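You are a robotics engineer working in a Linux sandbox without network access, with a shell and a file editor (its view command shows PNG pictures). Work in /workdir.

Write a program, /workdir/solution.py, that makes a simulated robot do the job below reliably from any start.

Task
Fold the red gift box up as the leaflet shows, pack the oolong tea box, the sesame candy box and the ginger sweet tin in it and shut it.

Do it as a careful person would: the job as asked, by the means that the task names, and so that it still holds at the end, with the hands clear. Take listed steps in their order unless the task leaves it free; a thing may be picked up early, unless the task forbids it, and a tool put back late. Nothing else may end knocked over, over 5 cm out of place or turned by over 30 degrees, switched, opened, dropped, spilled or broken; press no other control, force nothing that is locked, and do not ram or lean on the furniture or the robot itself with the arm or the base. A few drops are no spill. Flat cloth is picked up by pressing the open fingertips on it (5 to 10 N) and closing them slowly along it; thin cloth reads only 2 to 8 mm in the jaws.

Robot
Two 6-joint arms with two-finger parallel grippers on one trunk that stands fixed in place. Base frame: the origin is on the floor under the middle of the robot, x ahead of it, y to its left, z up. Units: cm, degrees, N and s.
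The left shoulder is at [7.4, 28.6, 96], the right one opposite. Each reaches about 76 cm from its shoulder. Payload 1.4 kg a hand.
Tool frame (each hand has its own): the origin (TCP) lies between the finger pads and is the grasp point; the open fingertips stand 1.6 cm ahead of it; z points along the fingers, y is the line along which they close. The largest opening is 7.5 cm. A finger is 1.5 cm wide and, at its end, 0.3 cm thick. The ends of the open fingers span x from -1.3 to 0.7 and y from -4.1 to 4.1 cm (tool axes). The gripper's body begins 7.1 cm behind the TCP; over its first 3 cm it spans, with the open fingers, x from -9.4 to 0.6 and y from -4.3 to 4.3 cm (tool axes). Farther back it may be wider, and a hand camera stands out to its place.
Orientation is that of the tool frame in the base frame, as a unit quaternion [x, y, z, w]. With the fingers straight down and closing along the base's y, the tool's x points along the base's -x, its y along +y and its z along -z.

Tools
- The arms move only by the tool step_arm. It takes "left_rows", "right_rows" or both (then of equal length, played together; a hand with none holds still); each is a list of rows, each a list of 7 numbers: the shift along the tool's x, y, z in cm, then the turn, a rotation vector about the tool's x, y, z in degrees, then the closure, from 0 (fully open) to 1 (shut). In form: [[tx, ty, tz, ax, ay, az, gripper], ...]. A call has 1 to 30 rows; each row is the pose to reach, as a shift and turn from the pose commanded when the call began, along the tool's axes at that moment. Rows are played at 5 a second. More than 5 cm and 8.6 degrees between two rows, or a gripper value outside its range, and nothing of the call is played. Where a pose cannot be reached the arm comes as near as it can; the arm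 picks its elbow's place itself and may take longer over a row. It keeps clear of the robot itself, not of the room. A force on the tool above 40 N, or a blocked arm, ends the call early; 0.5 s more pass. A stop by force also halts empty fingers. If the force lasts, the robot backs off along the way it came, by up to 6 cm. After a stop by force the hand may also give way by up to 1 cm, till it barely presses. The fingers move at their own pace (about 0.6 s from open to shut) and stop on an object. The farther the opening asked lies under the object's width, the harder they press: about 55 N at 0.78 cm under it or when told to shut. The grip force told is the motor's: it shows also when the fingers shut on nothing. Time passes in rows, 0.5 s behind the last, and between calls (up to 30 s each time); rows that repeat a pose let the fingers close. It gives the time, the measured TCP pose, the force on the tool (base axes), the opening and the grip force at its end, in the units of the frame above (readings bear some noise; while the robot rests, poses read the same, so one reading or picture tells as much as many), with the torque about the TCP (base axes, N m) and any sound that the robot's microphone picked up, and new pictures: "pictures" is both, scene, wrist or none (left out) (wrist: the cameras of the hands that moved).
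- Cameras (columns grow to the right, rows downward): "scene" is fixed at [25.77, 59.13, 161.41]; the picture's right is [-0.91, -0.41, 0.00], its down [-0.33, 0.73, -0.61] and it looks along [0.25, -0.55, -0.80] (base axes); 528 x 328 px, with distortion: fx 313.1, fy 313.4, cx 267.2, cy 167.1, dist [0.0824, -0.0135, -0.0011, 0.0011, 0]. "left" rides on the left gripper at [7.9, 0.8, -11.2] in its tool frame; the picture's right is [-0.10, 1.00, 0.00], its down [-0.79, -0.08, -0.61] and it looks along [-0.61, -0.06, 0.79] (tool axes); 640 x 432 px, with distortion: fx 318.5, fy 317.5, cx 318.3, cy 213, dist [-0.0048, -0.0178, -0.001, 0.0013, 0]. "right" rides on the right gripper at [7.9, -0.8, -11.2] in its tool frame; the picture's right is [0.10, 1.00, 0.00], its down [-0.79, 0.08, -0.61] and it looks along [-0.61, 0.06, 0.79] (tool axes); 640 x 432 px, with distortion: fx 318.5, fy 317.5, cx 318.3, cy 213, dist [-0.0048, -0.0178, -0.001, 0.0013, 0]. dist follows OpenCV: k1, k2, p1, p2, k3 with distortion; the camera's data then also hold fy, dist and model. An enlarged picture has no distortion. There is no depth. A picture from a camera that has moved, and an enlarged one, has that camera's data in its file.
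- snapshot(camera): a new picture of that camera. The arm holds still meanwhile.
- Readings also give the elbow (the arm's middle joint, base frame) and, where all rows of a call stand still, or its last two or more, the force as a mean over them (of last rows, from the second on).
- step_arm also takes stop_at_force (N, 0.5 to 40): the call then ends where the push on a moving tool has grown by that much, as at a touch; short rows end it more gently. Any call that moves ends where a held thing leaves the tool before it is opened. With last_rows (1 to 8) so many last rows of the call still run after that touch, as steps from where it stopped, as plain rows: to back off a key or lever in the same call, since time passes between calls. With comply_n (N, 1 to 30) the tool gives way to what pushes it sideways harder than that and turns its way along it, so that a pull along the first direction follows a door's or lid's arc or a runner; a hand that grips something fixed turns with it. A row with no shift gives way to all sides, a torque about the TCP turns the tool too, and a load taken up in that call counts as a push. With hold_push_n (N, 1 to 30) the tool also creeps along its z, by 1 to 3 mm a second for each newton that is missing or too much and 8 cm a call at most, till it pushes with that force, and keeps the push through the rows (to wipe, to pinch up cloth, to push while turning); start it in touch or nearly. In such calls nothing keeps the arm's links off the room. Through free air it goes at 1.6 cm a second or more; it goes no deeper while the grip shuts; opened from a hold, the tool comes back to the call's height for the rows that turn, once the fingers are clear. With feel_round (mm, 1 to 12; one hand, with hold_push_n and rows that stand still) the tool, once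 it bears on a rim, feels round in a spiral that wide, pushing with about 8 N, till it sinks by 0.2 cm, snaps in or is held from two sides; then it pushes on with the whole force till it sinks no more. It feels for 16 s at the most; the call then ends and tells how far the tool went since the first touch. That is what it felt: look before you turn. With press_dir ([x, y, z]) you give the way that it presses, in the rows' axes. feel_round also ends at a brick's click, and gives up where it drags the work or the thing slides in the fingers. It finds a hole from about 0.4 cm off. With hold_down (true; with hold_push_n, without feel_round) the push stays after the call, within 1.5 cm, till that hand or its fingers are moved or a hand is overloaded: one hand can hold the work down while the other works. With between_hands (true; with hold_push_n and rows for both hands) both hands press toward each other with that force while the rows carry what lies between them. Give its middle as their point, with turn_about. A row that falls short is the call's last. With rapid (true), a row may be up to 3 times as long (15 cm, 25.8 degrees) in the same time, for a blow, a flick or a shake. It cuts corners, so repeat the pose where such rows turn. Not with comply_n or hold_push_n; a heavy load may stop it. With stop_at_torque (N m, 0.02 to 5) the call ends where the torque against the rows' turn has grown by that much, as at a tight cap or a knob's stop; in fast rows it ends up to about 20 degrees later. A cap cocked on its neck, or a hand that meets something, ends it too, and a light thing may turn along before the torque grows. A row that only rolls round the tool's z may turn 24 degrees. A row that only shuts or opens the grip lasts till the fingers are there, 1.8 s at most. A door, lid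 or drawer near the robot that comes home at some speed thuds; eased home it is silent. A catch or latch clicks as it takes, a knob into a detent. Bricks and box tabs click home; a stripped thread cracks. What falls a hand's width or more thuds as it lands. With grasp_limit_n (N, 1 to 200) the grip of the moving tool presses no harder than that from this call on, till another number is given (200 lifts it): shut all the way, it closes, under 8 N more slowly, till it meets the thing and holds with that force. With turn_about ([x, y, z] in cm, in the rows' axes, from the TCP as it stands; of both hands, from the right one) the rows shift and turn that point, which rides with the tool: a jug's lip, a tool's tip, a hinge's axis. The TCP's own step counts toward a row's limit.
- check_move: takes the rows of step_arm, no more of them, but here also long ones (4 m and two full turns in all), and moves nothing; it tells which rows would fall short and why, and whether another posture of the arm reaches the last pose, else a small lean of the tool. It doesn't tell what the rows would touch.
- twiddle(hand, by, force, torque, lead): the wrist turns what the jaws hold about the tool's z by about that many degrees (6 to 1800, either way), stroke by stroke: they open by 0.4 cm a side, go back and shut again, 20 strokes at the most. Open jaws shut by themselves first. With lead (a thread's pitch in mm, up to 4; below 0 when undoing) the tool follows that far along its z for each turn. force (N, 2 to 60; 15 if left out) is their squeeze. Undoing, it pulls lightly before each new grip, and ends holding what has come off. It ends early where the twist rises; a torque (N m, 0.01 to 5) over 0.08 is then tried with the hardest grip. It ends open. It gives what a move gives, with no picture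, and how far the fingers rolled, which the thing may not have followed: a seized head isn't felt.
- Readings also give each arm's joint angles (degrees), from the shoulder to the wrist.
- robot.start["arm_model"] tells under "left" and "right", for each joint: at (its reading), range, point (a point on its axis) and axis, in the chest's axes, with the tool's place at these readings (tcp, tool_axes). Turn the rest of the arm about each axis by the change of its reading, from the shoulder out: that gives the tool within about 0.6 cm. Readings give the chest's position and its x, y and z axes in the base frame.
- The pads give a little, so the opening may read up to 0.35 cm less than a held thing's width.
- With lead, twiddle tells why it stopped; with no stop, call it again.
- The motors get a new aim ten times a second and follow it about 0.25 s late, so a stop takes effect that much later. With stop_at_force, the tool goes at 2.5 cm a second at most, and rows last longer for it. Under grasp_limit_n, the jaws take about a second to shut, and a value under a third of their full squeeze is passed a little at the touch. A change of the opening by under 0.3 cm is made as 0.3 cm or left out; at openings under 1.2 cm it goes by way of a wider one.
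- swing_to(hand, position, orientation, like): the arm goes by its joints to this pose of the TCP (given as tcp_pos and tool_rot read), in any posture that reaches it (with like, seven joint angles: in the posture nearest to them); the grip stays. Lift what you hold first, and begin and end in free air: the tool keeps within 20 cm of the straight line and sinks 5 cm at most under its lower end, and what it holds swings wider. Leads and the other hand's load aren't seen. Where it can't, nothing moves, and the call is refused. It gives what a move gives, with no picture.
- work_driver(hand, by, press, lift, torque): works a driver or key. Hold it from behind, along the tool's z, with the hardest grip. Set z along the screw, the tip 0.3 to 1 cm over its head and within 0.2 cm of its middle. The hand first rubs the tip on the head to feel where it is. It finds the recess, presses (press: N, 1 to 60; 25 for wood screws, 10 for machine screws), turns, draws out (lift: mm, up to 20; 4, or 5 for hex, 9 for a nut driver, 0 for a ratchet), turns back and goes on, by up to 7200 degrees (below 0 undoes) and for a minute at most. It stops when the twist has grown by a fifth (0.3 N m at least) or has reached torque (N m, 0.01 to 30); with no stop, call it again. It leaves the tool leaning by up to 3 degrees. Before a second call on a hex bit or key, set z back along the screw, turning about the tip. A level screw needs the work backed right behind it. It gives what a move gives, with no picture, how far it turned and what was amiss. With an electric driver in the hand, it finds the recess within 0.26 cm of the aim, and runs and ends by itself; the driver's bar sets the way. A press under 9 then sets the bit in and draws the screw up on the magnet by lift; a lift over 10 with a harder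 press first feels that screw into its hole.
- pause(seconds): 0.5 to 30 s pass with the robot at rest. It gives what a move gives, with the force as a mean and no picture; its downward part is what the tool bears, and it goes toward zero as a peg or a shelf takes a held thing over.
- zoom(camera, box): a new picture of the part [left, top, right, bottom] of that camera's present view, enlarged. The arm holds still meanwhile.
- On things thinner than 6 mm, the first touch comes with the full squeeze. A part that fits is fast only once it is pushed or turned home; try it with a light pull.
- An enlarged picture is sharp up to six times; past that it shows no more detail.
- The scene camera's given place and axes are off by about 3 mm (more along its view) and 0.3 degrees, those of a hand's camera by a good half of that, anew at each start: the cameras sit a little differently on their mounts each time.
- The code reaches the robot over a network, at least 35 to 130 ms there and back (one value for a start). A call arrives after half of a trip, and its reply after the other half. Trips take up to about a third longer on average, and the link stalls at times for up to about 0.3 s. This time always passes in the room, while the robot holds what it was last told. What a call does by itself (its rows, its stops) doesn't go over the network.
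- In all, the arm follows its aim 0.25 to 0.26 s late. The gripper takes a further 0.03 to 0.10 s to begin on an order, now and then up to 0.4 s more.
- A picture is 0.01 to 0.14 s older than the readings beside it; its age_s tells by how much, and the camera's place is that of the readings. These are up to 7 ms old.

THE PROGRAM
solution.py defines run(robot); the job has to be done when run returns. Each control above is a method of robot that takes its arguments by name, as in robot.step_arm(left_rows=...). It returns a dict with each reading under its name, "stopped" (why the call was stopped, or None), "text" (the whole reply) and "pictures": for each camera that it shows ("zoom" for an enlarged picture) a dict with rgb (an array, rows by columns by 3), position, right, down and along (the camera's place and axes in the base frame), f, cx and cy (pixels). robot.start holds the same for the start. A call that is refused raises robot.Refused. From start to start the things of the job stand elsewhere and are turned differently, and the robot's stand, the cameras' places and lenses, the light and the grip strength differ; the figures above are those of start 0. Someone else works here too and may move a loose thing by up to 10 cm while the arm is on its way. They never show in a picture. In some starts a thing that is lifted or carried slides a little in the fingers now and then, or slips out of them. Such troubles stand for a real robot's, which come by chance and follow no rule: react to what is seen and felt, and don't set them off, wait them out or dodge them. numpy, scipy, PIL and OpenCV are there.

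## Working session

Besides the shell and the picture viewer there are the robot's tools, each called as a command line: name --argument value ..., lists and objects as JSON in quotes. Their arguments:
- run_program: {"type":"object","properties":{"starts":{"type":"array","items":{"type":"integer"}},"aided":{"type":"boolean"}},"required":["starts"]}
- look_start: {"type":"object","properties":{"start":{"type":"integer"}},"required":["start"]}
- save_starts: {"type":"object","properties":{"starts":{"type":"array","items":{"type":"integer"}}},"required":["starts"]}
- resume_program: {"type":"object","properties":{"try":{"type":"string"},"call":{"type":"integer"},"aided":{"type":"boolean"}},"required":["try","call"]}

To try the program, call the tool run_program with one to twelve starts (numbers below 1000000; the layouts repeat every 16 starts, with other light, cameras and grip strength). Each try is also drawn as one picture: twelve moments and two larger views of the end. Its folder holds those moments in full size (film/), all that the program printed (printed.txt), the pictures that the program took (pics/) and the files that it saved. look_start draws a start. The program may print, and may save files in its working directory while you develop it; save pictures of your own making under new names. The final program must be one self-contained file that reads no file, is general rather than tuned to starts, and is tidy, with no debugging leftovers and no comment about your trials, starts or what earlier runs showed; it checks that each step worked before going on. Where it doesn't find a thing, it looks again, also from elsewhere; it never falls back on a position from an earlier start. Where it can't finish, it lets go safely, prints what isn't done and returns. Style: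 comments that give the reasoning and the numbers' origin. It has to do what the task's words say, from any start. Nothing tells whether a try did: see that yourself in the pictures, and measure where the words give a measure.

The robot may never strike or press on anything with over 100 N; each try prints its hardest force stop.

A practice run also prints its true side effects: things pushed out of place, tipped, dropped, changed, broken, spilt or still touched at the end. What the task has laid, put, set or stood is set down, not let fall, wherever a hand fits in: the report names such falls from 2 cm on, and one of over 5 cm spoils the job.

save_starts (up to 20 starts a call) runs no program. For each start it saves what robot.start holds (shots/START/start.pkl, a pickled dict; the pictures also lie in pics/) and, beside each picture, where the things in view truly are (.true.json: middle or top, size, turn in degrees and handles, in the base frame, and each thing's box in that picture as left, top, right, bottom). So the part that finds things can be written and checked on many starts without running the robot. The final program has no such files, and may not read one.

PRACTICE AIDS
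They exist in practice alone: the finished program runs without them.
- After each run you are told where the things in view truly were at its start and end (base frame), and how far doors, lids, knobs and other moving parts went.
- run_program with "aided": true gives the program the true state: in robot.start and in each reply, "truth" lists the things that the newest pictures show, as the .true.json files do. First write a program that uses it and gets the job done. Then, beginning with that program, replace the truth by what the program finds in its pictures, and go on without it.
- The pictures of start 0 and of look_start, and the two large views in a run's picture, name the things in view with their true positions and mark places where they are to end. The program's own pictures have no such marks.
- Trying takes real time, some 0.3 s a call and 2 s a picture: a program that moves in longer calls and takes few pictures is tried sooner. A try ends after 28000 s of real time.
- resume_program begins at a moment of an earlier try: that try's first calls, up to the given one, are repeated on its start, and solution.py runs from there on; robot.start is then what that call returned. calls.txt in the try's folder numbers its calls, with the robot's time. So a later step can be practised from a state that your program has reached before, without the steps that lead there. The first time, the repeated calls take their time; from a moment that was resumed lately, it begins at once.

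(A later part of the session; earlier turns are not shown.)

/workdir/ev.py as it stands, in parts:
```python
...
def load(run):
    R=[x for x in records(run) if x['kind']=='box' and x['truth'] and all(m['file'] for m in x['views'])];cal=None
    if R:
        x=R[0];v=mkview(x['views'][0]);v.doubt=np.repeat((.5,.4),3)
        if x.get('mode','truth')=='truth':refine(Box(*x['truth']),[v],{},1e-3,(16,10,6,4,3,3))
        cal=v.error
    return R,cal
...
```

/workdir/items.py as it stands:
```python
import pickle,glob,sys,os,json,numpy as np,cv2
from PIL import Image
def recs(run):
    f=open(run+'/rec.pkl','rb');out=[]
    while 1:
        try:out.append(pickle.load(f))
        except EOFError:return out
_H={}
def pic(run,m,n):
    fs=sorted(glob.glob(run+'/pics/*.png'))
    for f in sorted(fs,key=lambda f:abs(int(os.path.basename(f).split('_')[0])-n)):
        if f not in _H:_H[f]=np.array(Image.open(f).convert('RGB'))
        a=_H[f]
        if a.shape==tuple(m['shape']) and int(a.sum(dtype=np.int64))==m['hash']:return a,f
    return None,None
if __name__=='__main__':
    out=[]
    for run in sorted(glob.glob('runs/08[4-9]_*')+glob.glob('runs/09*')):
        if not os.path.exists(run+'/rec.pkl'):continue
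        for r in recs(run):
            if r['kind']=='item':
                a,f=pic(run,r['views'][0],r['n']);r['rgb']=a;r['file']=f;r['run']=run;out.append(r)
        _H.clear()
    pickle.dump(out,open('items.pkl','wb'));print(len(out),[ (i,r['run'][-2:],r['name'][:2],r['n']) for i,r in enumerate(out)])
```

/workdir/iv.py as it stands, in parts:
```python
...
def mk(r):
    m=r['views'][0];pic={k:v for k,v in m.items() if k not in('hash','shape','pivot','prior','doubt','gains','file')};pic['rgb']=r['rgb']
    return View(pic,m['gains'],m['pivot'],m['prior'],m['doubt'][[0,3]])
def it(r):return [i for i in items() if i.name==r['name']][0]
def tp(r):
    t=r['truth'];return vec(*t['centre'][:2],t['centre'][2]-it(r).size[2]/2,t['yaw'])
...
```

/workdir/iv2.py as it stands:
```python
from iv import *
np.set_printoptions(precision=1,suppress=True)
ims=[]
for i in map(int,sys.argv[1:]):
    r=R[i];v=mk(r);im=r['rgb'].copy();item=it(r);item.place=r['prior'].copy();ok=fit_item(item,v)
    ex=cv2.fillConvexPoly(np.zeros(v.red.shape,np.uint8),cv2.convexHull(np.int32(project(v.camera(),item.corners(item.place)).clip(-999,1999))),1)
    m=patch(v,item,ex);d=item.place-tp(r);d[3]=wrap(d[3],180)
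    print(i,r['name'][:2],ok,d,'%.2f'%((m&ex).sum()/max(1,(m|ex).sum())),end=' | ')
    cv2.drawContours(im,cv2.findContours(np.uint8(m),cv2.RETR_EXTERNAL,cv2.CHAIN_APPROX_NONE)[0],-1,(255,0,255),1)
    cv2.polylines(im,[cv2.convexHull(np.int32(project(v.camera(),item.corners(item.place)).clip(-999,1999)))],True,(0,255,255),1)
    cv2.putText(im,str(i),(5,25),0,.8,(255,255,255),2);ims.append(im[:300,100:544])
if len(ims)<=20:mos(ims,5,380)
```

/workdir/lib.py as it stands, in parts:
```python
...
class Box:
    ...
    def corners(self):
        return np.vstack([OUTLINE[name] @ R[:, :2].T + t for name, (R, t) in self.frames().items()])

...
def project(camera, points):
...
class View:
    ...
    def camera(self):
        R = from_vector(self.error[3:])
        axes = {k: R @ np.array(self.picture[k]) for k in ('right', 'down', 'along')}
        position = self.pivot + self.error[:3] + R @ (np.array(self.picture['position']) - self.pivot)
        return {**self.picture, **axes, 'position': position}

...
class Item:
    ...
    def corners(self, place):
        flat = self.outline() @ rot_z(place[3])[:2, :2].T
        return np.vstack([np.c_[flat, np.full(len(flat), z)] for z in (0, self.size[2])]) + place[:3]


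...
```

```bash
cd /workdir; cat iv.py; python3 items.py | cut -c1-200; for s in 64 65 66 68 69 70 71 72 73 74; do echo == $s; grep -E "item |STEP (9|10|11|12)|  ! " runs/085_start$s/log.txt | awk '/STEP 9/{p=1} /STEP 12/{p=0} p' | sed 's/  */ /g' | cut -c1-150 | awk '{$2="";print}' | head -28 | grep -v "joints allow" | sed 's/item //; s/ moved.*(\[/ T[/' ; done 2>&1 | head -230
```

```text
from lib import *
import pickle,sys
R=pickle.load(open('items.pkl','rb'))
def mk(r):
    m=r['views'][0];pic={k:v for k,v in m.items() if k not in('hash','shape','pivot','prior','doubt','gains','file')};pic['rgb']=r['rgb']
    return View(pic,m['gains'],m['pivot'],m['prior'],m['doubt'][[0,3]])
def it(r):return [i for i in items() if i.name==r['name']][0]
def tp(r):
    t=r['truth'];return vec(*t['centre'][:2],t['centre'][2]-it(r).size[2]/2,t['yaw'])
def mos(ims,cols,w=480):
    ims=[cv2.resize(i,(w,w*432//640),interpolation=cv2.INTER_AREA) for i in ims];ims+=[ims[0]*0]*(-len(ims)%cols)
    cv2.imwrite('v.png',np.vstack([np.hstack(ims[i:i+cols]) for i in range(0,len(ims),cols)])[...,::-1])
if __name__=='__main__':
    ims=[]
    for i in map(int,sys.argv[1:]):
        r=R[i];v=mk(r);im=r['rgb'].copy();item=it(r);m=patch(v,item)
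        cv2.drawContours(im,cv2.findContours(np.uint8(m),cv2.RETR_EXTERNAL,cv2.CHAIN_APPROX_NONE)[0],-1,(255,0,255),1)
        cv2.polylines(im,[cv2.convexHull(np.int32(project(v.camera(),item.corners(tp(r))).clip(-999,1999)))],True,(0,255,255),1)
        cv2.putText(im,str(i),(5,25),0,.8,(255,255,255),2);ims.append(im)
    mos(ims,4)
277 [(0, '49', 'oo', 923), (1, '49', 'oo', 927), (2, '49', 'oo', 931), (3, '49', 'oo', 935), (4, '49', 'oo', 939), (5, '49', 'oo', 943), (6, '49', 'oo', 947), (7, '49', 'oo', 951), (8, '51', 'oo', 663
== 64
633  === STEP 9 pack oolong tea box real 2158
638  shift:2319 oolong True [ 54.3 -27.7 74.4 125.3] T[54.4, -26.2, 75.5], 125.0, 0)
640  shift:2319 oolong True [ 54.1 -27.9 74.1 125.3] T[54.4, -26.2, 75.5], 125.0, 0)
651  set_down:2358 oolong True [ 40. 13.7 84.6 -121.9] T[39.6, 14.2, 85.7], -122.0, 4)
662  lies_in_box:2384 oolong True [ 44. 12.2 74.3 -122.7] T[43.4, 12.5, 75.4], -123.0, 0)
662  === STEP 10 pack sesame candy box real 2227
669  shift:2319 sesame True [ 48.6 -33. 74.3 125.4] T[48.3, -30.6, 75.3], 125.0, 0)
671  shift:2319 sesame True [ 47.9 -32.1 74.3 125.4] T[48.3, -30.6, 75.3], 125.0, 0)
673  shift:2319 sesame True [ 47.9 -32. 74.3 125.4] T[48.3, -30.6, 75.3], 125.0, 0)
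684  set_down:2358 sesame True [ 40.1 14.7 84.5 -120.1] T[39.7, 15.1, 85.3], -121.0, 4)
696  lies_in_box:2384 sesame True [ 38.7 15.4 74.3 -111.8] T[39.0, 16.0, 75.2], -122.0, 0)
696  === STEP 11 pack ginger sweet tin real 2321
704  shift:2319 ginger True [ 41. -40.9 71. 0. ] T[41.9, -35.1, 75.3], 125.0, 0)
707  shift:2319 ginger False [ 41. -40.9 71. 0. ] T[41.9, -35.1, 75.3], 125.0, 0)
713  shift:2319 ginger False [63. 62. 74.2 0. ] T[41.9, -35.1, 75.3], 125.0, 0)
718  shift:2319 ginger True [ 40.9 -41.9 70.4 0. ] T[41.9, -35.1, 75.3], 125.0, 0)
721  shift:2319 ginger False [ 40.9 -41.9 70.4 0. ] T[41.9, -35.1, 75.3], 125.0, 0)
727  shift:2319 ginger False [56. 51. 74.2 0. ] T[41.9, -35.1, 75.3], 125.0, 0)
732  shift:2319 ginger True [ 41. -41.7 70.8 0. ] T[41.9, -35.1, 75.3], 125.0, 0)
735  shift:2319 ginger False [ 41. -41.7 70.8 0. ] T[41.9, -35.1, 75.3], 125.0, 0)
741  shift:2319 ginger False [60. 60. 74.2 0. ] T[41.9, -35.1, 75.3], 125.0, 0)
746  shift:2319 ginger True [ 40.8 -41.3 71.1 0. ] T[41.9, -35.1, 75.3], 125.0, 0)
749  shift:2319 ginger False [ 40.8 -41.3 71.1 0. ] T[41.9, -35.1, 75.3], 125.0, 0)
== 65
780  === STEP 9 pack oolong tea box real 2486
783  ! pick:2324 ['r'] right hand out of reach, approached as far as the arm can: row 14 (row 14: the arm would meet the robot's body; short by
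784  shift:2319 oolong False [15. 45. 74.2 72. ] T[49.9, -24.1, 75.5], 17.0, 0)
787  ! pick:2324 ['r'] right hand out of reach, approached as far as the arm can: row 1 (row 1: the arm would meet the robot's body; short by 1
788  shift:2319 oolong False [15. 45. 74.2 72. ] T[49.9, -24.1, 75.5], 17.0, 0)
796  shift:2319 oolong True [ 50.6 -24.4 73.4 17. ] T[49.9, -24.1, 75.5], 17.0, 0)
798  shift:2319 oolong True [ 50.4 -24.5 73.6 16.3] T[49.9, -24.1, 75.5], 17.0, 0)
809  set_down:2358 oolong True [ 40. 13.5 84.6 -119.8] T[39.3, 13.8, 85.6], 59.0, 4)
820  lies_in_box:2384 oolong True [ 44.9 12.2 74.3 -122.2] T[43.7, 12.2, 75.4], 59.0, 0)
820  === STEP 10 pack sesame candy box real 2579
825  shift:2319 sesame True [ 48. -17.1 73.6 196.2] T[47.7, -16.8, 75.3], 17.0, 0)
827  shift:2319 sesame True [ 48.4 -17.2 73.7 197. ] T[47.7, -16.8, 75.3], 17.0, 0)
829  shift:2319 sesame True [ 48.3 -17.3 73.8 196.3] T[47.7, -16.8, 75.3], 17.0, 0)
840  set_down:2358 sesame True [ 40.8 14.6 84.6 -117.9] T[40.3, 15.0, 85.5], 59.0, 4)
851  lies_in_box:2384 sesame True [ 39.8 15.1 74.3 -121.2] T[39.4, 15.9, 75.2], 59.0, 0)
851  === STEP 11 pack ginger sweet tin real 2658
859  shift:2319 ginger True [44.8 -7.9 71.9 0. ] T[45.3, -9.3, 75.3], 17.0, 0)
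861  shift:2319 ginger True [44.6 -7.6 71.5 0. ] T[45.3, -9.3, 75.3], 17.0, 0)
863  shift:2319 ginger True [44.9 -8.1 72.3 0. ] T[45.3, -9.3, 75.3], 17.0, 0)
865  shift:2319 ginger True [45.1 -8.5 72.6 0. ] T[45.3, -9.3, 75.3], 17.0, 0)
875  set_down:2358 ginger True [ 37.2 8.1 84.4 -122. ] T[36.1, 7.7, 86.4], -43.0, 4)
886  lies_in_box:2384 ginger True [ 36.3 8.5 74.3 -121.9] T[35.5, 8.4, 75.2], -42.0, 0)
== 66
705  === STEP 9 pack oolong tea box real 2651
710  shift:2319 oolong True [ 40.7 -18.8 73.9 16. ] T[40.7, -19.0, 75.5], -164.0, 0)
712  shift:2319 oolong True [ 40.7 -19. 73.9 15.2] T[40.7, -19.0, 75.5], -164.0, 0)
722  set_down:2358 oolong True [ 39.7 13.1 84.7 -120.4] T[39.9, 12.9, 86.0], -122.0, 4)
733  lies_in_box:2384 oolong True [ 44.4 12.7 74.3 -122. ] T[43.7, 12.1, 75.4], -122.0, 0)
733  === STEP 10 pack sesame candy box real 2714
738  shift:2319 sesame True [ 43. -25.9 74. 16.3] T[42.8, -26.3, 75.3], -164.0, 0)
740  shift:2319 sesame True [ 41.4 -20.2 73.9 16.3] T[41.2, -20.8, 75.3], -164.0, 0)
744  shift:2319 sesame True [ 41.3 -20.8 74.2 15.8] T[41.2, -20.8, 75.3], -164.0, 0)
746  shift:2319 sesame True [ 41.3 -20.8 74.3 15.8] T[41.2, -20.8, 75.3], -164.0, 0)
756  set_down:2358 sesame True [ 40.1 13.8 84.7 -121.5] T[40.2, 13.9, 85.4], -122.0, 4)
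768  lies_in_box:2384 sesame True [ 39.6 16.1 74.3 -121.9] T[39.5, 16.2, 75.2], -121.0, 0)
768  === STEP 11 pack ginger sweet tin real 2795
776  shift:2319 ginger True [ 45. -36.5 73.1 0. ] T[44.9, -33.8, 75.3], -164.0, 0)
778  shift:2319 ginger True [ 44.8 -37.2 72.6 0. ] T[44.9, -33.8, 75.3], -164.0, 0)
780  shift:2319 ginger True [ 45. -37.5 72.3 0. ] T[44.9, -33.8, 75.3], -164.0, 0)
789  shift:2319 ginger True [ 44.2 -37. 72.7 0. ] T[44.4, -33.9, 75.3], -159.0, 0)
791  shift:2319 ginger True [ 44.4 -38.1 71.8 0. ] T[44.4, -33.9, 75.3], -159.0, 0)
793  shift:2319 ginger True [ 44.4 -37.7 72.1 0. ] T[44.4, -33.9, 75.3], -159.0, 0)
802  shift:2319 ginger True [ 44.4 -37.1 72.9 0. ] T[44.5, -34.1, 75.3], -164.0, 0)
804  shift:2319 ginger True [ 44.3 -36.8 73. 0. ] T[44.5, -34.1, 75.3], -164.0, 0)
806  shift:2319 ginger True [ 44.6 -38.1 71.9 0. ] T[44.5, -34.1, 75.3], -164.0, 0)
808  shift:2319 ginger True [ 44.6 -38.3 71.7 0. ] T[44.5, -34.1, 75.3], -164.0, 0)
817  shift:2319 ginger True [ 44.5 -38.2 72.7 0. ] T[44.6, -34.9, 75.3], -166.0, 0)
819  shift:2319 ginger True [ 44.5 -37.8 72.8 0. ] T[44.6, -34.9, 75.3], -166.0, 0)
821  shift:2319 ginger True [ 44.6 -38.9 72.1 0. ] T[44.6, -34.9, 75.3], -166.0, 0)
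823  shift:2319 ginger True [ 44.6 -38.9 71.9 0. ] T[44.6, -34.9, 75.3], -166.0, 0)
832  shift:2319 ginger True [ 44.1 -38.5 72.7 0. ] T[44.4, -35.1, 75.3], 176.0, 0)
== 68
774  === STEP 9 pack oolong tea box real 2448
779  shift:2319 oolong True [ 56.4 -22. 74.1 96. ] T[56.4, -20.7, 75.5], 97.0, 0)
781  shift:2319 oolong True [ 56.6 -22.2 74. 96.8] T[56.4, -20.7, 75.5], 97.0, 0)
791  set_down:2358 oolong True [ 39. 14. 84.3 -120.3] T[38.6, 14.4, 85.5], -122.0, 15)
802  lies_in_box:2384 oolong True [ 44.2 11.1 74.3 -123.5] T[43.5, 11.7, 75.4], -122.0, 0)
802  === STEP 10 pack sesame candy box real 2506
805  ! pick:2324 ['r'] right hand out of reach, approached as far as the arm can: row 12 (row 12: the arm would meet the other arm; short by 2.
808  shift:2319 sesame True [ 49.1 -21.4 73.6 97. ] T[49.1, -21.7, 75.3], 97.0, 0)
810  shift:2319 sesame True [ 48.8 -21.8 74. 97. ] T[49.1, -21.7, 75.3], 97.0, 0)
812  shift:2319 sesame True [ 48.9 -21.9 74.1 97. ] T[49.1, -21.7, 75.3], 97.0, 0)
824  set_down:2358 sesame True [ 40.3 14.4 84.9 -121.2] T[39.8, 15.0, 85.9], 58.0, 4)
836  lies_in_box:2384 sesame True [ 39.3 15.1 74.3 -121. ] T[39.1, 16.4, 75.2], 58.0, 0)
836  === STEP 11 pack ginger sweet tin real 2599
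844  shift:2319 ginger True [ 42.4 -25.2 72.8 0. ] T[41.5, -22.6, 75.3], 97.0, 0)
846  shift:2319 ginger True [ 42. -25. 73.3 0. ] T[41.5, -22.6, 75.3], 97.0, 0)
856  set_down:2358 ginger True [ 36.1 7.1 84.9 -124.3] T[35.2, 7.4, 86.1], -145.0, 5)
868  lies_in_box:2384 ginger True [ 35.9 8.1 74.3 -123.6] T[35.4, 9.0, 75.2], -147.0, 0)
== 69
669  === STEP 9 pack oolong tea box real 2124
673  ! pick:2324 ['r'] right hand out of reach, approached as far as the arm can: row 10 (row 10: the arm would meet the robot's body; short by
674  shift:2319 oolong False [ 18. -42. 74.2 96. ] T[40.5, -36.4, 75.5], 5.0, 0)
677  ! pick:2324 ['r'] right hand out of reach, approached as far as the arm can: row 1 (row 1: the arm would meet the robot's body; short by 1
678  shift:2319 oolong False [ 41. -36. 74.4 0. ] T[40.5, -36.4, 75.5], 5.0, 0)
681  ! pick:2324 ['r'] right hand out of reach, approached as far as the arm can: row 1 (row 1: the arm would meet the robot's body; short by 1
682  shift:2319 oolong False [ 41. -36. 74.4 0. ] T[40.5, -36.4, 75.5], 5.0, 0)
685  ! pick:2324 ['r'] right hand out of reach, approached as far as the arm can: row 1 (row 1: the arm would meet the robot's body; short by 1
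686  shift:2319 oolong False [ 41. -36. 74.4 0. ] T[40.5, -36.4, 75.5], 5.0, 0)
690  shift:2319 oolong True [ 40.4 -36.4 74.6 5.8] T[40.5, -36.4, 75.5], 5.0, 0)
692  shift:2319 oolong True [ 40.4 -36.3 74.4 5.8] T[40.5, -36.4, 75.5], 5.0, 0)
703  set_down:2358 oolong True [ 40.6 14.1 84.9 -121.7] T[40.4, 13.8, 86.0], 58.0, 4)
715  lies_in_box:2384 oolong True [ 44.8 12.2 74.3 -122.9] T[44.5, 11.5, 75.4], 58.0, 0)
715  === STEP 10 pack sesame candy box real 2225
723  shift:2319 sesame True [ 39.9 -28.5 74.5 7.3] T[39.8, -28.8, 75.3], 5.0, 0)
725  shift:2319 sesame True [ 39.9 -28.8 74.5 5.1] T[39.8, -28.8, 75.3], 5.0, 0)
735  set_down:2358 sesame True [ 41.1 14.7 85. -121.7] T[40.7, 14.5, 85.6], 60.0, 4)
747  lies_in_box:2384 sesame True [ 39.5 15.8 74.3 -122.6] T[39.6, 15.7, 75.2], 58.0, 0)
747  === STEP 11 pack ginger sweet tin real 2306
755  shift:2319 ginger True [ 40.5 -23.8 72.5 0. ] T[39.1, -21.1, 75.3], 5.0, 0)
757  shift:2319 ginger True [ 40.1 -23.6 73.2 0. ] T[39.1, -21.1, 75.3], 5.0, 0)
766  shift:2319 ginger True [ 40.1 -23.7 72.7 0. ] T[39.0, -21.5, 75.3], 1.0, 0)
768  shift:2319 ginger True [ 40.5 -24.6 72.9 0. ] T[39.0, -21.5, 75.3], 1.0, 0)
770  shift:2319 ginger True [ 40.4 -24.2 73.1 0. ] T[39.0, -21.5, 75.3], 1.0, 0)
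779  shift:2319 ginger True [ 40.5 -25.3 72.1 0. ] T[38.9, -21.9, 75.3], -7.0, 0)
782  shift:2319 ginger True [ 38.2 -15. 70.4 0. ] T[38.9, -21.9, 75.3], -7.0, 0)
784  shift:2319 ginger True [ 40.2 -20. 72.6 0. ] T[38.9, -21.9, 75.3], -7.0, 0)
787  shift:2319 ginger True [ 40.6 -26.1 72.2 0. ] T[38.9, -21.9, 75.3], -7.0, 0)
== 70
767  === STEP 9 pack oolong tea box real 2636
772  shift:2319 oolong False [ 23. -45. 74.2 0. ] T[58.6, -10.9, 75.5], 132.0, 0)
776  shift:2319 oolong False [ 22. -45. 74.2 0. ] T[58.6, -10.9, 75.5], 132.0, 0)
780  shift:2319 oolong False [ 21. -45. 74.2 0. ] T[58.6, -10.9, 75.5], 132.0, 0)
784  shift:2319 oolong False [ 28. -45. 74.2 0. ] T[58.6, -10.9, 75.5], 132.0, 0)
789  shift:2319 oolong False [ 23. -45. 74.2 0. ] T[58.6, -10.9, 75.5], 132.0, 0)
793  shift:2319 oolong False [ 21. -45. 74.2 0. ] T[58.6, -10.9, 75.5], 132.0, 0)
797  ! pick:2324 ['r'] right hand out of reach, approached as far as the arm can: row 6 (row 6: the arm can't take that pose from this posture;
798  ! pick:2324 ['r'] right hand out of reach, approached as far as the arm can: row 5 (row 5: joint 4 at its end (1 is at the shoulder); shor
800  shift:2319 oolong False [ 27. -45. 74.2 0. ] T[58.6, -10.9, 75.5], 132.0, 0)
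== 71
718  === STEP 9 pack oolong tea box real 2337
723  shift:2319 oolong True [ 47.1 -23.4 74.3 126. ] T[47.1, -22.5, 75.5], 124.0, 0)
725  shift:2319 oolong True [ 47. -23.4 74.3 124.6] T[47.1, -22.5, 75.5], 124.0, 0)
732  ! set_down:2354 ['r'] right hand out of reach, approached as far as the arm can: row 20 (row 20: the arm can't take that pose from this po
737  set_down:2358 oolong True [ 41. 14.1 85.5 -122.5] T[40.9, 14.3, 86.6], -123.0, 5)
745  ! look_in:2372 ['r'] right hand out of reach, approached as far as the arm can: row 8 (row 8: the arm can't take that pose from this postu
750  lies_in_box:2384 oolong True [ 44.8 12.8 74.3 -129.2] T[44.3, 12.2, 75.4], -123.0, 0)
750  === STEP 10 pack sesame candy box real 2426
755  shift:2319 sesame True [ 40.6 -27.8 74.2 123.5] T[40.9, -26.8, 75.3], 124.0, 0)
757  shift:2319 sesame True [ 40.5 -27.8 74.3 123.5] T[40.9, -26.8, 75.3], 124.0, 0)
768  set_down:2358 sesame True [ 41.1 14.6 84.8 -122.2] T[41.0, 14.9, 85.6], -123.0, 5)
780  lies_in_box:2384 sesame True [ 39.8 16.4 74.3 -123.6] T[40.1, 16.4, 75.2], -123.0, 0)
780  === STEP 11 pack ginger sweet tin real 2510
785  shift:2319 ginger False [43. 19. 74.2 0. ] T[34.6, -31.1, 75.3], 124.0, 0)
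789  shift:2319 ginger False [42. 19. 74.2 0. ] T[34.6, -31.1, 75.3], 124.0, 0)
793  shift:2319 ginger False [43. 18. 74.2 0. ] T[34.6, -31.1, 75.3], 124.0, 0)
801  shift:2319 ginger True [ 36.7 -35.8 71.9 0. ] T[34.6, -31.1, 75.3], 124.0, 0)
803  shift:2319 ginger True [ 33.6 -36.3 70.2 0. ] T[34.6, -31.1, 75.3], 124.0, 0)
805  shift:2319 ginger True [ 33.9 -33.7 72. 0. ] T[34.6, -31.1, 75.3], 124.0, 0)
807  shift:2319 ginger True [ 34.2 -36.2 68.7 0. ] T[34.6, -31.1, 75.3], 124.0, 0)
809  shift:2319 ginger True [ 33.7 -33.8 71.5 0. ] T[34.6, -31.2, 75.3], 124.0, 0)
811  shift:2319 ginger True [ 34.3 -35. 70.3 0. ] T[34.6, -31.2, 75.3], 124.0, 0)
812  ! pick:2330 ['r'] stopped in row 1 (right hand): the force on the tool passed its limit at 68 N (the readings are from after the stop); th
822  lies_in_box:2384 ginger False [ 36.9 9.2 74.3 -123.4] T[34.6, -31.4, 75.3], 124.0, 0)
826  shift:2319 ginger False [42. 19. 74.2 0. ] T[34.6, -31.4, 75.3], 124.0, 0)
830  shift:2319 ginger False [43. 19. 74.2 0. ] T[34.6, -31.4, 75.3], 124.0, 0)
834  shift:2319 ginger False [42. 20. 74.2 0. ] T[34.6, -31.4, 75.3], 124.0, 0)
== 72
695  === STEP 9 pack oolong tea box real 2386
703  shift:2319 oolong True [ 46.7 -15.5 73.9 105. ] T[46.5, -15.9, 75.5], 104.0, 0)
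705  shift:2319 oolong True [ 46.7 -15.6 74. 104.3] T[46.5, -15.9, 75.5], 104.0, 0)
711  ! set_down:2354 ['r'] stopped in row 7 (right hand): the held thing left the tool; the commanded pose is now the measured one stopped in r
718  lies_in_box:2384 oolong False [ 43.5 11.8 74.3 -121.2] T[53.7, -17.9, 75.9], 100.0, 23)
726  shift:2319 oolong True [ 54.1 -16.7 73. 100.6] T[53.7, -17.9, 75.9], 100.0, 23)
728  shift:2319 oolong True [ 54.5 -17.1 73.5 98.3] T[53.7, -17.9, 75.9], 100.0, 23)
730  shift:2319 oolong True [ 54.5 -17. 73.4 97.6] T[53.7, -17.9, 75.9], 100.0, 23)
741  set_down:2358 oolong True [ 40.1 13.1 85. -118.3] T[38.7, 12.6, 86.5], 64.0, 17)
752  lies_in_box:2384 oolong True [ 43.7 11.9 74.3 -121.4] T[42.8, 11.6, 75.4], 62.0, 0)
752  === STEP 10 pack sesame candy box real 2504
757  shift:2319 sesame True [ 39.6 -17.4 73.9 102.8] T[39.5, -17.6, 75.3], 104.0, 0)
759  shift:2319 sesame True [ 39.5 -17.3 73.9 102.8] T[39.5, -17.6, 75.3], 104.0, 0)
769  set_down:2358 sesame True [ 40. 14.1 85.1 -115.3] T[39.7, 14.3, 86.0], 59.0, 6)
780  lies_in_box:2384 sesame True [ 39.1 15.4 74.3 -121.4] T[38.8, 16.0, 75.2], 58.0, 0)
780  === STEP 11 pack ginger sweet tin real 2565
785  shift:2319 ginger True [ 33.5 -22. 71.8 0. ] T[32.2, -19.4, 75.3], 104.0, 0)
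788  shift:2319 ginger False [ 33.5 -22. 71.8 0. ] T[32.2, -19.4, 75.3], 104.0, 0)
793  shift:2319 ginger True [ 33.1 -21.6 71.9 0. ] T[32.2, -19.4, 75.3], 104.0, 0)
795  shift:2319 ginger True [ 32.9 -20.7 73.1 0. ] T[32.2, -19.4, 75.3], 104.0, 0)
797  shift:2319 ginger True [ 32.9 -20.7 72.8 0. ] T[32.2, -19.4, 75.3], 104.0, 0)
807  set_down:2358 ginger True [ 36.2 8. 82.6 -121.7] T[35.6, 7.4, 86.0], -138.0, 4)
818  lies_in_box:2384 ginger True [ 35.6 7.9 74.3 -121.4] T[35.0, 8.2, 75.2], -138.0, 0)
== 73
757  === STEP 9 pack oolong tea box real 2470
762  shift:2319 oolong True [ 45.4 -22.3 74.1 48.5] T[45.5, -22.7, 75.5], 48.0, 0)
764  shift:2319 oolong True [ 45.4 -22.5 74. 47.7] T[45.5, -22.7, 75.5], 48.0, 0)
766  shift:2319 oolong True [ 45.4 -22.4 73.9 48.4] T[45.5, -22.7, 75.5], 48.0, 0)
777  set_down:2358 oolong True [ 39.5 13.6 84.8 -121.4] T[39.5, 13.3, 86.0], 58.0, 4)
788  lies_in_box:2384 oolong True [ 44.1 12.1 74.3 -121.4] T[43.9, 11.7, 75.4], 59.0, 0)
788  === STEP 10 pack sesame candy box real 2543
793  shift:2319 sesame True [ 39.2 -18.3 74.2 48.7] T[39.9, -17.7, 75.3], 48.0, 0)
795  shift:2319 sesame True [ 39.9 -17.1 74.1 48.7] T[39.9, -17.7, 75.3], 48.0, 0)
797  shift:2319 sesame True [ 39.7 -17.3 74.3 48.7] T[39.9, -17.7, 75.3], 48.0, 0)
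807  set_down:2358 sesame True [ 40. 14.2 84.5 -119.2] T[40.0, 13.9, 85.4], 58.0, 4)
819  lies_in_box:2384 sesame True [ 39.1 15.2 74.3 -122.9] T[39.5, 15.5, 75.2], 57.0, 0)
819  === STEP 11 pack ginger sweet tin real 2613
824  shift:2319 ginger False [ 34. -11. 74.4 0. ] T[34.0, -12.6, 75.3], 48.0, 0)
828  shift:2319 ginger True [35.7 -9.1 71.6 0. ] T[34.0, -12.6, 75.3], 48.0, 0)
830  shift:2319 ginger True [37.1 -7.1 72. 0. ] T[34.5, -11.9, 75.3], 47.0, 0)
832  shift:2319 ginger True [38. -5.6 71.9 0. ] T[35.3, -10.3, 75.3], 42.0, 0)
834  shift:2319 ginger True [37.5 -6. 72.6 0. ] T[36.0, -9.0, 75.3], 39.0, 0)
843  shift:2319 ginger False [ 34. -10. 74.4 0. ] T[33.5, -9.9, 75.3], 43.0, 0)
847  shift:2319 ginger False [ 34. -10. 74.4 0. ] T[33.5, -9.9, 75.3], 43.0, 0)
851  shift:2319 ginger False [ 34. -10. 74.4 0. ] T[33.5, -9.9, 75.3], 43.0, 0)
855  shift:2319 ginger False [ 34. -10. 74.4 0. ] T[33.5, -9.9, 75.3], 43.0, 0)
859  shift:2319 ginger False [ 34. -10. 74.4 0. ] T[33.5, -9.9, 75.3], 43.0, 0)
== 74
791  === STEP 9 pack oolong tea box real 2581
796  shift:2319 oolong True [ 34. -34.4 74.3 5.3] T[33.8, -34.1, 75.5], 5.0, 0)
797  ! pick:2330 ['r'] right hand out of reach, approached as far as the arm can: row 2 (row 2: the arm would meet the robot's body; short by 0
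798  shift:2319 oolong True [ 34. -34.3 74.3 5.3] T[33.8, -34.1, 75.5], 5.0, 0)
803  ! pick:2345 ['r'] right hand out of reach, approached as far as the arm can: row 5 (row 5: the arm would meet the robot's body; short by 0
808  set_down:2358 oolong True [ 40.3 12.7 85.4 -120.2] T[40.0, 12.8, 86.5], 60.0, 5)
819  lies_in_box:2384 oolong True [ 44.5 12.3 74.3 -121.6] T[43.8, 12.1, 75.4], 59.0, 0)
819  === STEP 10 pack sesame candy box real 2641
823  ! pick:2324 ['r'] right hand out of reach, approached as far as the arm can: row 5 (row 5: the arm would meet the robot's body; short by 1
824  shift:2319 sesame True [ 33.3 -27. 74.5 185.3] T[33.4, -26.6, 75.3], 5.0, 0)
826  shift:2319 sesame True [ 33.4 -26.9 74.5 185.3] T[33.4, -26.6, 75.3], 5.0, 0)
831  ! pick:2345 ['r'] right hand out of reach, approached as far as the arm can: row 5 (row 5: the arm would meet the robot's body; short by 1
836  set_down:2358 sesame True [ 40.4 14.3 84.9 -118. ] T[40.5, 14.5, 85.7], 58.0, 13)
847  lies_in_box:2384 sesame True [ 39.5 16. 74.3 -120.5] T[39.5, 16.3, 75.2], 59.0, 0)
847  === STEP 11 pack ginger sweet tin real 2705
855  shift:2319 ginger True [ 35.6 -15.3 70.2 0. ] T[33.4, -18.6, 75.3], 6.0, 0)
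857  shift:2319 ginger False [ 35.6 -15.3 70.2 0. ] T[33.4, -18.6, 75.3], 6.0, 0)
861  ! pick:2324 ['r'] right hand out of reach, approached as far as the arm can: row 5 (row 5: the arm can't take that pose from this posture;
862  ! pick:2324 ['r'] right hand out of reach, approached as far as the arm can: row 1 (row 1: the arm can't take that pose from this posture;
```

```bash
cd /workdir; python3 - <<'E'
import pickle
R=pickle.load(open('items.pkl','rb'))
seen={}
for i,r in enumerate(R):
    if r['name'][:2]=='gi' and '085' in r['run']:seen.setdefault(r['run'][-2:],[]).append(i)
print(seen)
E
```

```text
{'64': [83, 84, 85, 86, 87, 88, 89, 90, 91, 92, 93], '65': [105, 106, 107, 108, 109, 110], '66': [121, 122, 123, 124, 125, 126, 127, 128, 129, 130, 131, 132, 133, 134, 135, 136, 137, 138, 139, 140, 141, 142, 143, 144, 145], '68': [155, 156, 157, 158], '69': [171, 172, 173, 174, 175, 176, 177, 178, 179, 180, 181, 182, 183, 184, 185, 186, 187, 188, 189, 190, 191], '71': [207, 208, 209, 210, 211, 212, 213, 214, 215, 216, 217, 218, 219], '72': [232, 233, 234, 235, 236, 237, 238], '73': [249, 250, 251, 252, 253, 254, 255, 256, 257, 258], '74': [267, 268, 269, 270, 271, 272, 273, 274, 275, 276]}
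```

```bash
cd /workdir; sed -n 1,140p s3_see.py
```

```text
# -------------------------------------------------------------------------------------- seeing

def border_samples(step=.45):
    """Points along the panels' borders: panel, x, y and outward normal in the flat blank, and
    kind (0 crease, 1 cut edge, 2 edge of a slot)."""
    samples = []
    for i, (name, (_, point, axis, outline, cuts)) in enumerate(PANELS.items()):
        sides = list(zip(outline, outline[1:] + outline[:1]))
        if cuts is None:
            k = 1 if axis[0] else 0
            cut = [(a, b) for a, b in sides if not a[k] == b[k] == point[k]]
        else:
            cut = [side for line in cuts for side in zip(line, line[1:])]
        creases = [(a, b) for a, b in sides if (a, b) not in cut and np.hypot(*np.subtract(a, b)) > 3
                   and not (a[1] == b[1] < -13 or abs(a[0] + b[0]) > 49)]
        slots = [side for s in SLOTS for side in zip(s, s[1:] + s[:1])] if name == 'floor' else []
        for kind, lines in enumerate((creases, cut, slots)):
            for a, b in lines:
                d = np.subtract(b, a)
                length = np.hypot(*d)
                count = max(1, int(length / step / (1 if kind else 2)))
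                samples += [(i, *(a + d * (t + .5) / count), d[1] / length, -d[0] / length, kind) for t in range(count)]
    return np.array(samples)


def hung_on(name):
    return [name] + [x for child in HINGES if PANELS[child][0] == name for x in hung_on(child)]


SAMPLES = border_samples()
SAMPLE_PANEL, SAMPLE_KIND = SAMPLES[:, 0].astype(int), SAMPLES[:, 5]
TURNS_WITH = {name: np.isin(SAMPLE_PANEL, [NAMES.index(x) for x in hung_on(name)]) for name in HINGES}
EVERY_SAMPLE = np.arange(len(SAMPLES))
CORNERS = np.array([np.resize(OUTLINE[name], (12, 2)) for name in NAMES])
INWARD = (np.array([np.resize(np.roll(OUTLINE[name], -1, 0), (12, 2)) for name in NAMES]) - CORNERS) @ ((0, 1), (-1, 0))
RIM = {name: np.linspace(OUTLINE[name], np.roll(OUTLINE[name], -1, 0), 3, False, axis=1).reshape(-1, 2) for name in NAMES}


def stacked(frames):
    return [np.array([frames[name][k] for name in NAMES]) for k in (0, 1)]


def border_points(frames, i=EVERY_SAMPLE):
    """The samples' places in the card's middle, their outward normals and their panels' normals."""
    R, t = (x[SAMPLE_PANEL[i]] for x in stacked(frames))
    return (t + np.einsum('nij,nj->ni', R[:, :, :2], SAMPLES[i, 1:3]),
            np.einsum('nij,nj->ni', R[:, :, :2], SAMPLES[i, 3:5]), R[:, :, 2])


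def ray_hits(frames, eye, points):
    """For rays from the eye through the points (at 1): where each panel is met, else inf."""
    R, t = stacked(frames)
    start, way = (eye - t)[:, None] @ R, (points - eye) @ R
    s = -start[..., 2] / np.where(np.abs(way[..., 2]) < 1e-9, 1e-9, way[..., 2])
    met = start[..., :2] + s[..., None] * way[..., :2]
    inside = (INWARD @ met.swapaxes(1, 2) >= (CORNERS * INWARD).sum(2)[..., None]).all(1)
    return np.where(inside & (s > 0), s, np.inf)


def project(camera, points):
    d = points - camera['position']
    z = np.maximum(d @ camera['along'], .5)
    x, y = d @ camera['right'] / z, d @ camera['down'] / z
    if camera.get('dist') is not None:
        k1, k2, p1, p2, k3 = camera['dist']
        r2 = np.minimum(x * x + y * y, 2.5)
        k = 1 + r2 * (k1 + r2 * (k2 + r2 * k3))
        x, y = x * k + 2 * p1 * x * y + p2 * (r2 + 2 * x * x), y * k + p1 * (r2 + 2 * y * y) + 2 * p2 * x * y
    return np.stack([camera['f'] * x + camera['cx'], (camera.get('fy') or camera['f']) * y + camera['cy']], -1)


def sample(image, u):
    return cv2.remap(image, np.float32(u[..., 0]), np.float32(u[..., 1]), cv2.INTER_LINEAR, borderValue=0)


MAP = np.dstack(np.meshgrid(np.arange(0., 91), np.arange(-60., 81), indexing='ij'))    # 1 cm cells


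def map_pixels(camera, height=0):
    return project(camera, np.dstack([MAP, np.full(MAP.shape[:2], TABLE + height)]))


def white_balance(picture):
    """The gains that give the table's wood the colour it has in neutral light."""
    colours = sample(picture['rgb'], map_pixels(picture)[35:68, 15:110]).reshape(-1, 3) + 4.
    r, g, b = colours.T
    wood = colours[(r < 1.7 * g) & (g > 1.2 * b) & (g > 50)]
    return np.float32((159, 135, 100) / np.median(wood, 0)) if len(wood) > 50 else np.ones(3, np.float32)


class View:
    """A picture, its colour classes and the error of its camera's place (shift, turn about pivot).

    Classes go by the logarithms of red/green and green/blue, which shade leaves unchanged:
    wood reads (0.17, 0.3), the red card (0.9, 0.1) and the arms (0, 0).
    """

    def __init__(self, picture, gains, pivot=None, error=(0,) * 6, doubt=(1e-3, 1e-3)):
        self.picture, self.hits = picture, 0
        self.pivot = np.array(picture['position'] if pivot is None else pivot, float)
        self.error, self.prior, self.doubt = np.array(error, float), np.array(error, float), np.repeat(doubt, 3)
        r, g, b = cv2.split((cv2.GaussianBlur(picture['rgb'].astype(np.float32), (0, 0), .6) + 4) * gains)
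        self.rg, self.gb = np.log(r / g), np.log(g / b)
        self.red = np.float32((self.rg > .62) & (self.gb < .35 + .3 * (self.rg - .62)))
        self.pale = np.float32((self.rg < .5) & (self.gb > .16) & (g > 38))     # wood, or cut card
        self.wood = np.float32((np.abs(self.rg - .2) < .11) & (np.abs(self.gb - .36) < .13) & (g > 50))
        self.level = g - .42 * r        # about 0 on red card, however it is lit
        self.grey = np.float32((np.hypot(self.rg, self.gb) < .2) | (self.rg < .5) & (g < 45))     # the arms
        self.evidence = None

    def colour(self, name):
        rg, gb = self.rg, self.gb
        return np.float32({'green': (rg < -.2) & (gb > .1), 'yellow': (gb > .72) & (rg > 0) & (rg < .48),
                           'orange': (gb > .7) & (rg > .52) & (rg < .95)}[name])

    def from_above(self, image, height=0):
        return sample(image, map_pixels(self.camera(), height))

    def camera(self):
        R = from_vector(self.error[3:])
        axes = {k: R @ np.array(self.picture[k]) for k in ('right', 'down', 'along')}
        position = self.pivot + self.error[:3] + R @ (np.array(self.picture['position']) - self.pivot)
        return {**self.picture, **axes, 'position': position}

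    def painted(self, frames, names):
        """Where these panels are, in a picture a quarter as wide."""
        camera, mask = self.camera(), np.zeros(np.array(self.red.shape) // 4, np.uint8)
        rims = [RIM[name] @ frames[name][0][:, :2].T + frames[name][1] for name in names]
        points = np.vstack(rims)
        pixels = np.int32(4 * project(camera, points).clip(-3000, 3000) - 6)
        ahead, ends = (points - camera['position']) @ camera['along'] > 2, np.cumsum([len(rim) for rim in rims])
        for u, kept in zip(np.split(pixels, ends[:-1]), np.split(ahead, ends[:-1])):
            if kept.sum() > 2:
                cv2.fillConvexPoly(mask, u[kept], 1, shift=4)
        return mask

    def weigh(self, box):
        """Each quarter-size pixel's say on whether card is there, in square cm: red for, and other
        colours against, but for the arms, the lid's print and the things to pack, which hide card.
```

```bash
cd /workdir; python3 iv2.py 83 84 105 106 121 122 155 156 171 172 210 211 232 233 249 250 251 255 267 268
```

```text
83 gi True [-0.9 -5.8 -3.4 55. ] 0.74 | 84 gi False [-0.9 -5.8 -3.4 55. ] 0.00 | 105 gi True [ -0.5   1.4  -2.5 -17. ] 0.89 | 106 gi True [ -0.7   1.7  -2.9 -17. ] 0.78 | 121 gi True [  0.1  -2.7  -1.3 -16. ] 0.93 | 122 gi True [ -0.1  -3.4  -1.8 -16. ] 0.70 | 155 gi True [ 0.9 -2.6 -1.6 83. ] 0.85 | 156 gi True [ 0.5 -2.4 -1.1 83. ] 0.92 | 171 gi True [ 1.4 -2.7 -1.9 -5. ] 0.78 | 172 gi True [ 1.  -2.5 -1.2 -5. ] 0.85 | 210 gi True [ 2.1 -4.7 -2.5 56. ] 0.69 | 211 gi True [-1.  -5.2 -4.2 56. ] 0.61 | 232 gi True [ 1.3 -2.6 -2.6 76. ] 0.84 | 233 gi False [ 1.3 -2.6 -2.6 76. ] 0.05 | 249 gi False [  0.    1.6   0.  -48. ] 0.22 | 250 gi True [  1.7   3.5  -2.8 -48. ] 0.79 | 251 gi True [  2.6   4.8  -2.4 -47. ] 0.77 | 255 gi False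 [  0.5  -0.1   0.  -43. ] 0.11 | 267 gi True [ 2.2  3.3 -4.2 -6. ] 0.53 | 268 gi False [ 2.2  3.3 -4.2 -6. ] 0.00 | 
```

View /workdir/v.png

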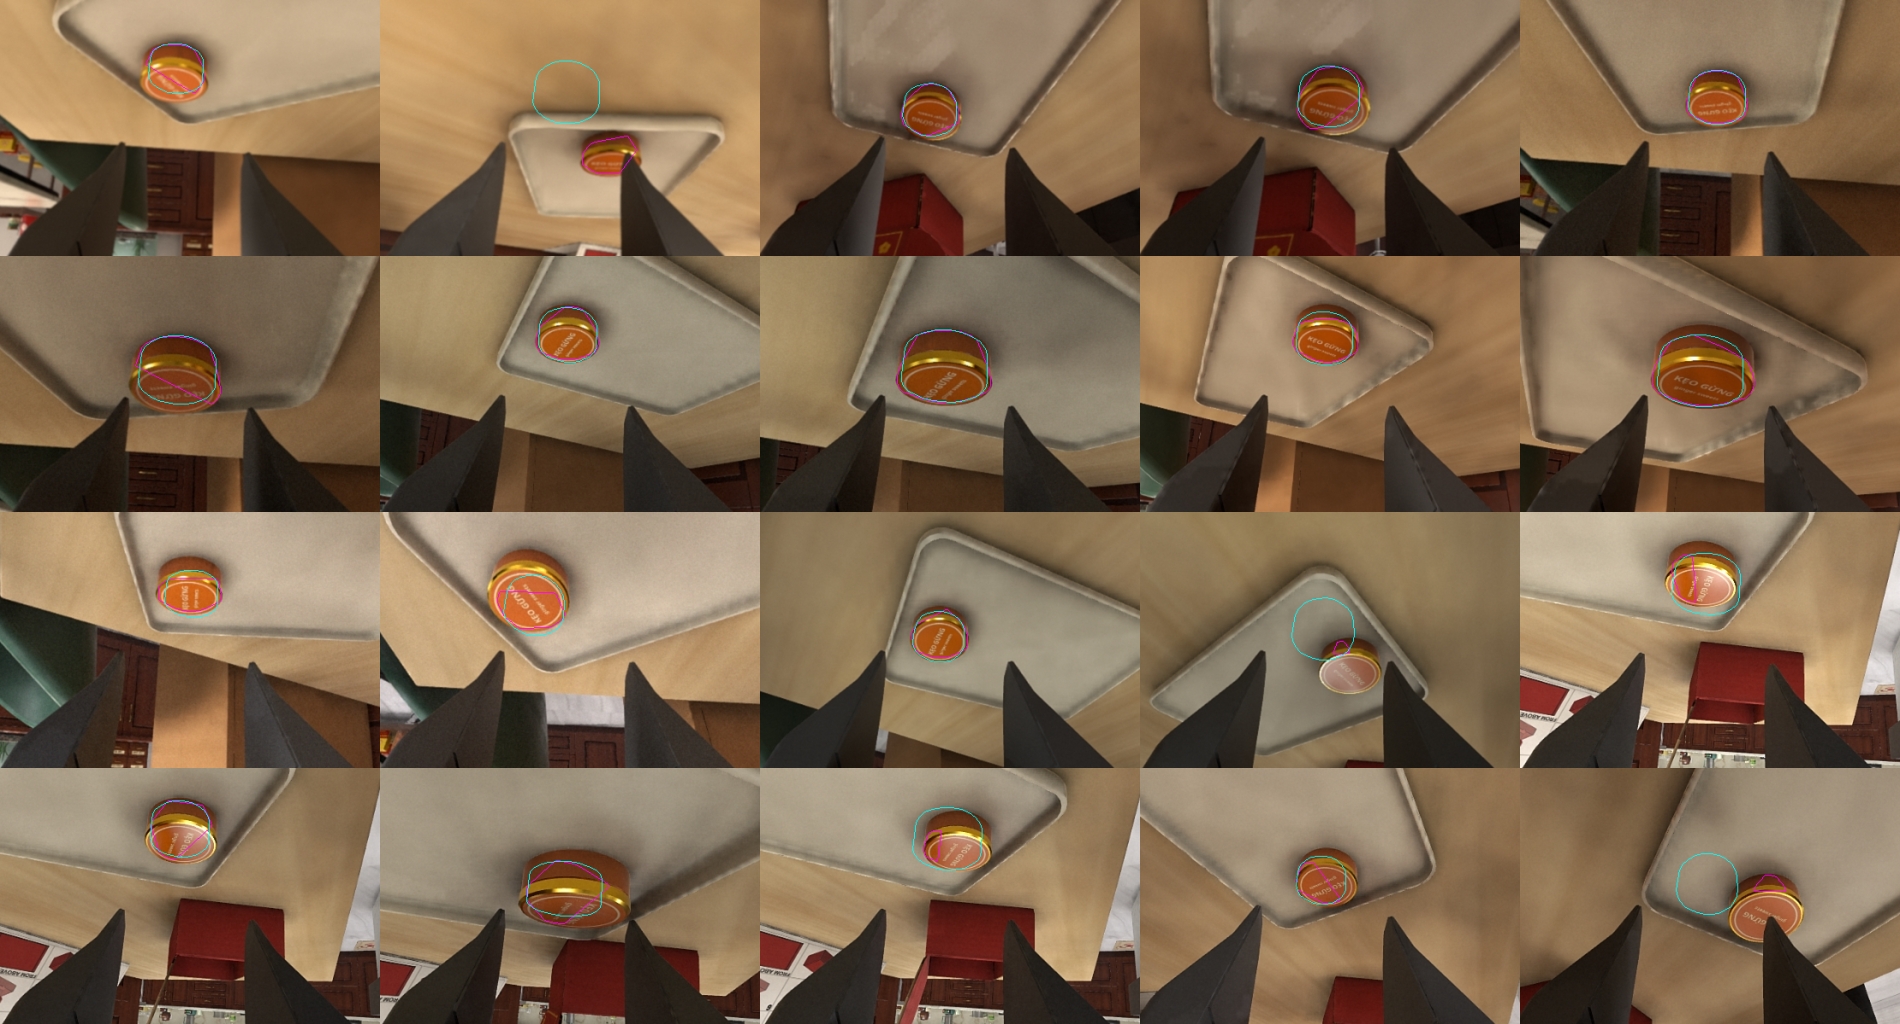

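```bash
cd /workdir; cat > t9.py <<'E'
from iv import *
ims=[]
for i in map(int,sys.argv[1:]):
    r=R[i];v=mk(r);item=it(r);u=project(v.camera(),item.corners(tp(r))).mean(0).astype(int)
    x0,y0=max(0,u[0]-110),max(0,u[1]-75);sl=np.s_[y0:y0+150,x0:x0+220]
    m=(v.gb>.58)&(v.rg>0)|(v.rg>.42)&(v.gb>.3+.45*np.maximum(v.rg-.62,0))
    a=r['rgb'][sl];b=np.dstack([np.clip(v.rg*200,0,255),np.clip(v.gb*200,0,255),m*255.])[sl].astype(np.uint8)
    im=np.zeros((150,440,3),np.uint8);im[:a.shape[0],:a.shape[1]]=a;im[:a.shape[0],220:220+a.shape[1]]=b;cv2.putText(im,str(i),(5,20),0,.6,(255,255,255),2);ims.append(im)
ims+=[ims[0]*0]*(-len(ims)%4)
cv2.imwrite('v.png',np.vstack([np.hstack(ims[i:i+4]) for i in range(0,len(ims),4)])[...,::-1])
E
python3 t9.py 83 105 106 122 156 171 172 210 211 233 249 251 255 267 109 110 157 158 237 238 273 274 275 276
```

```text
(no output)
```

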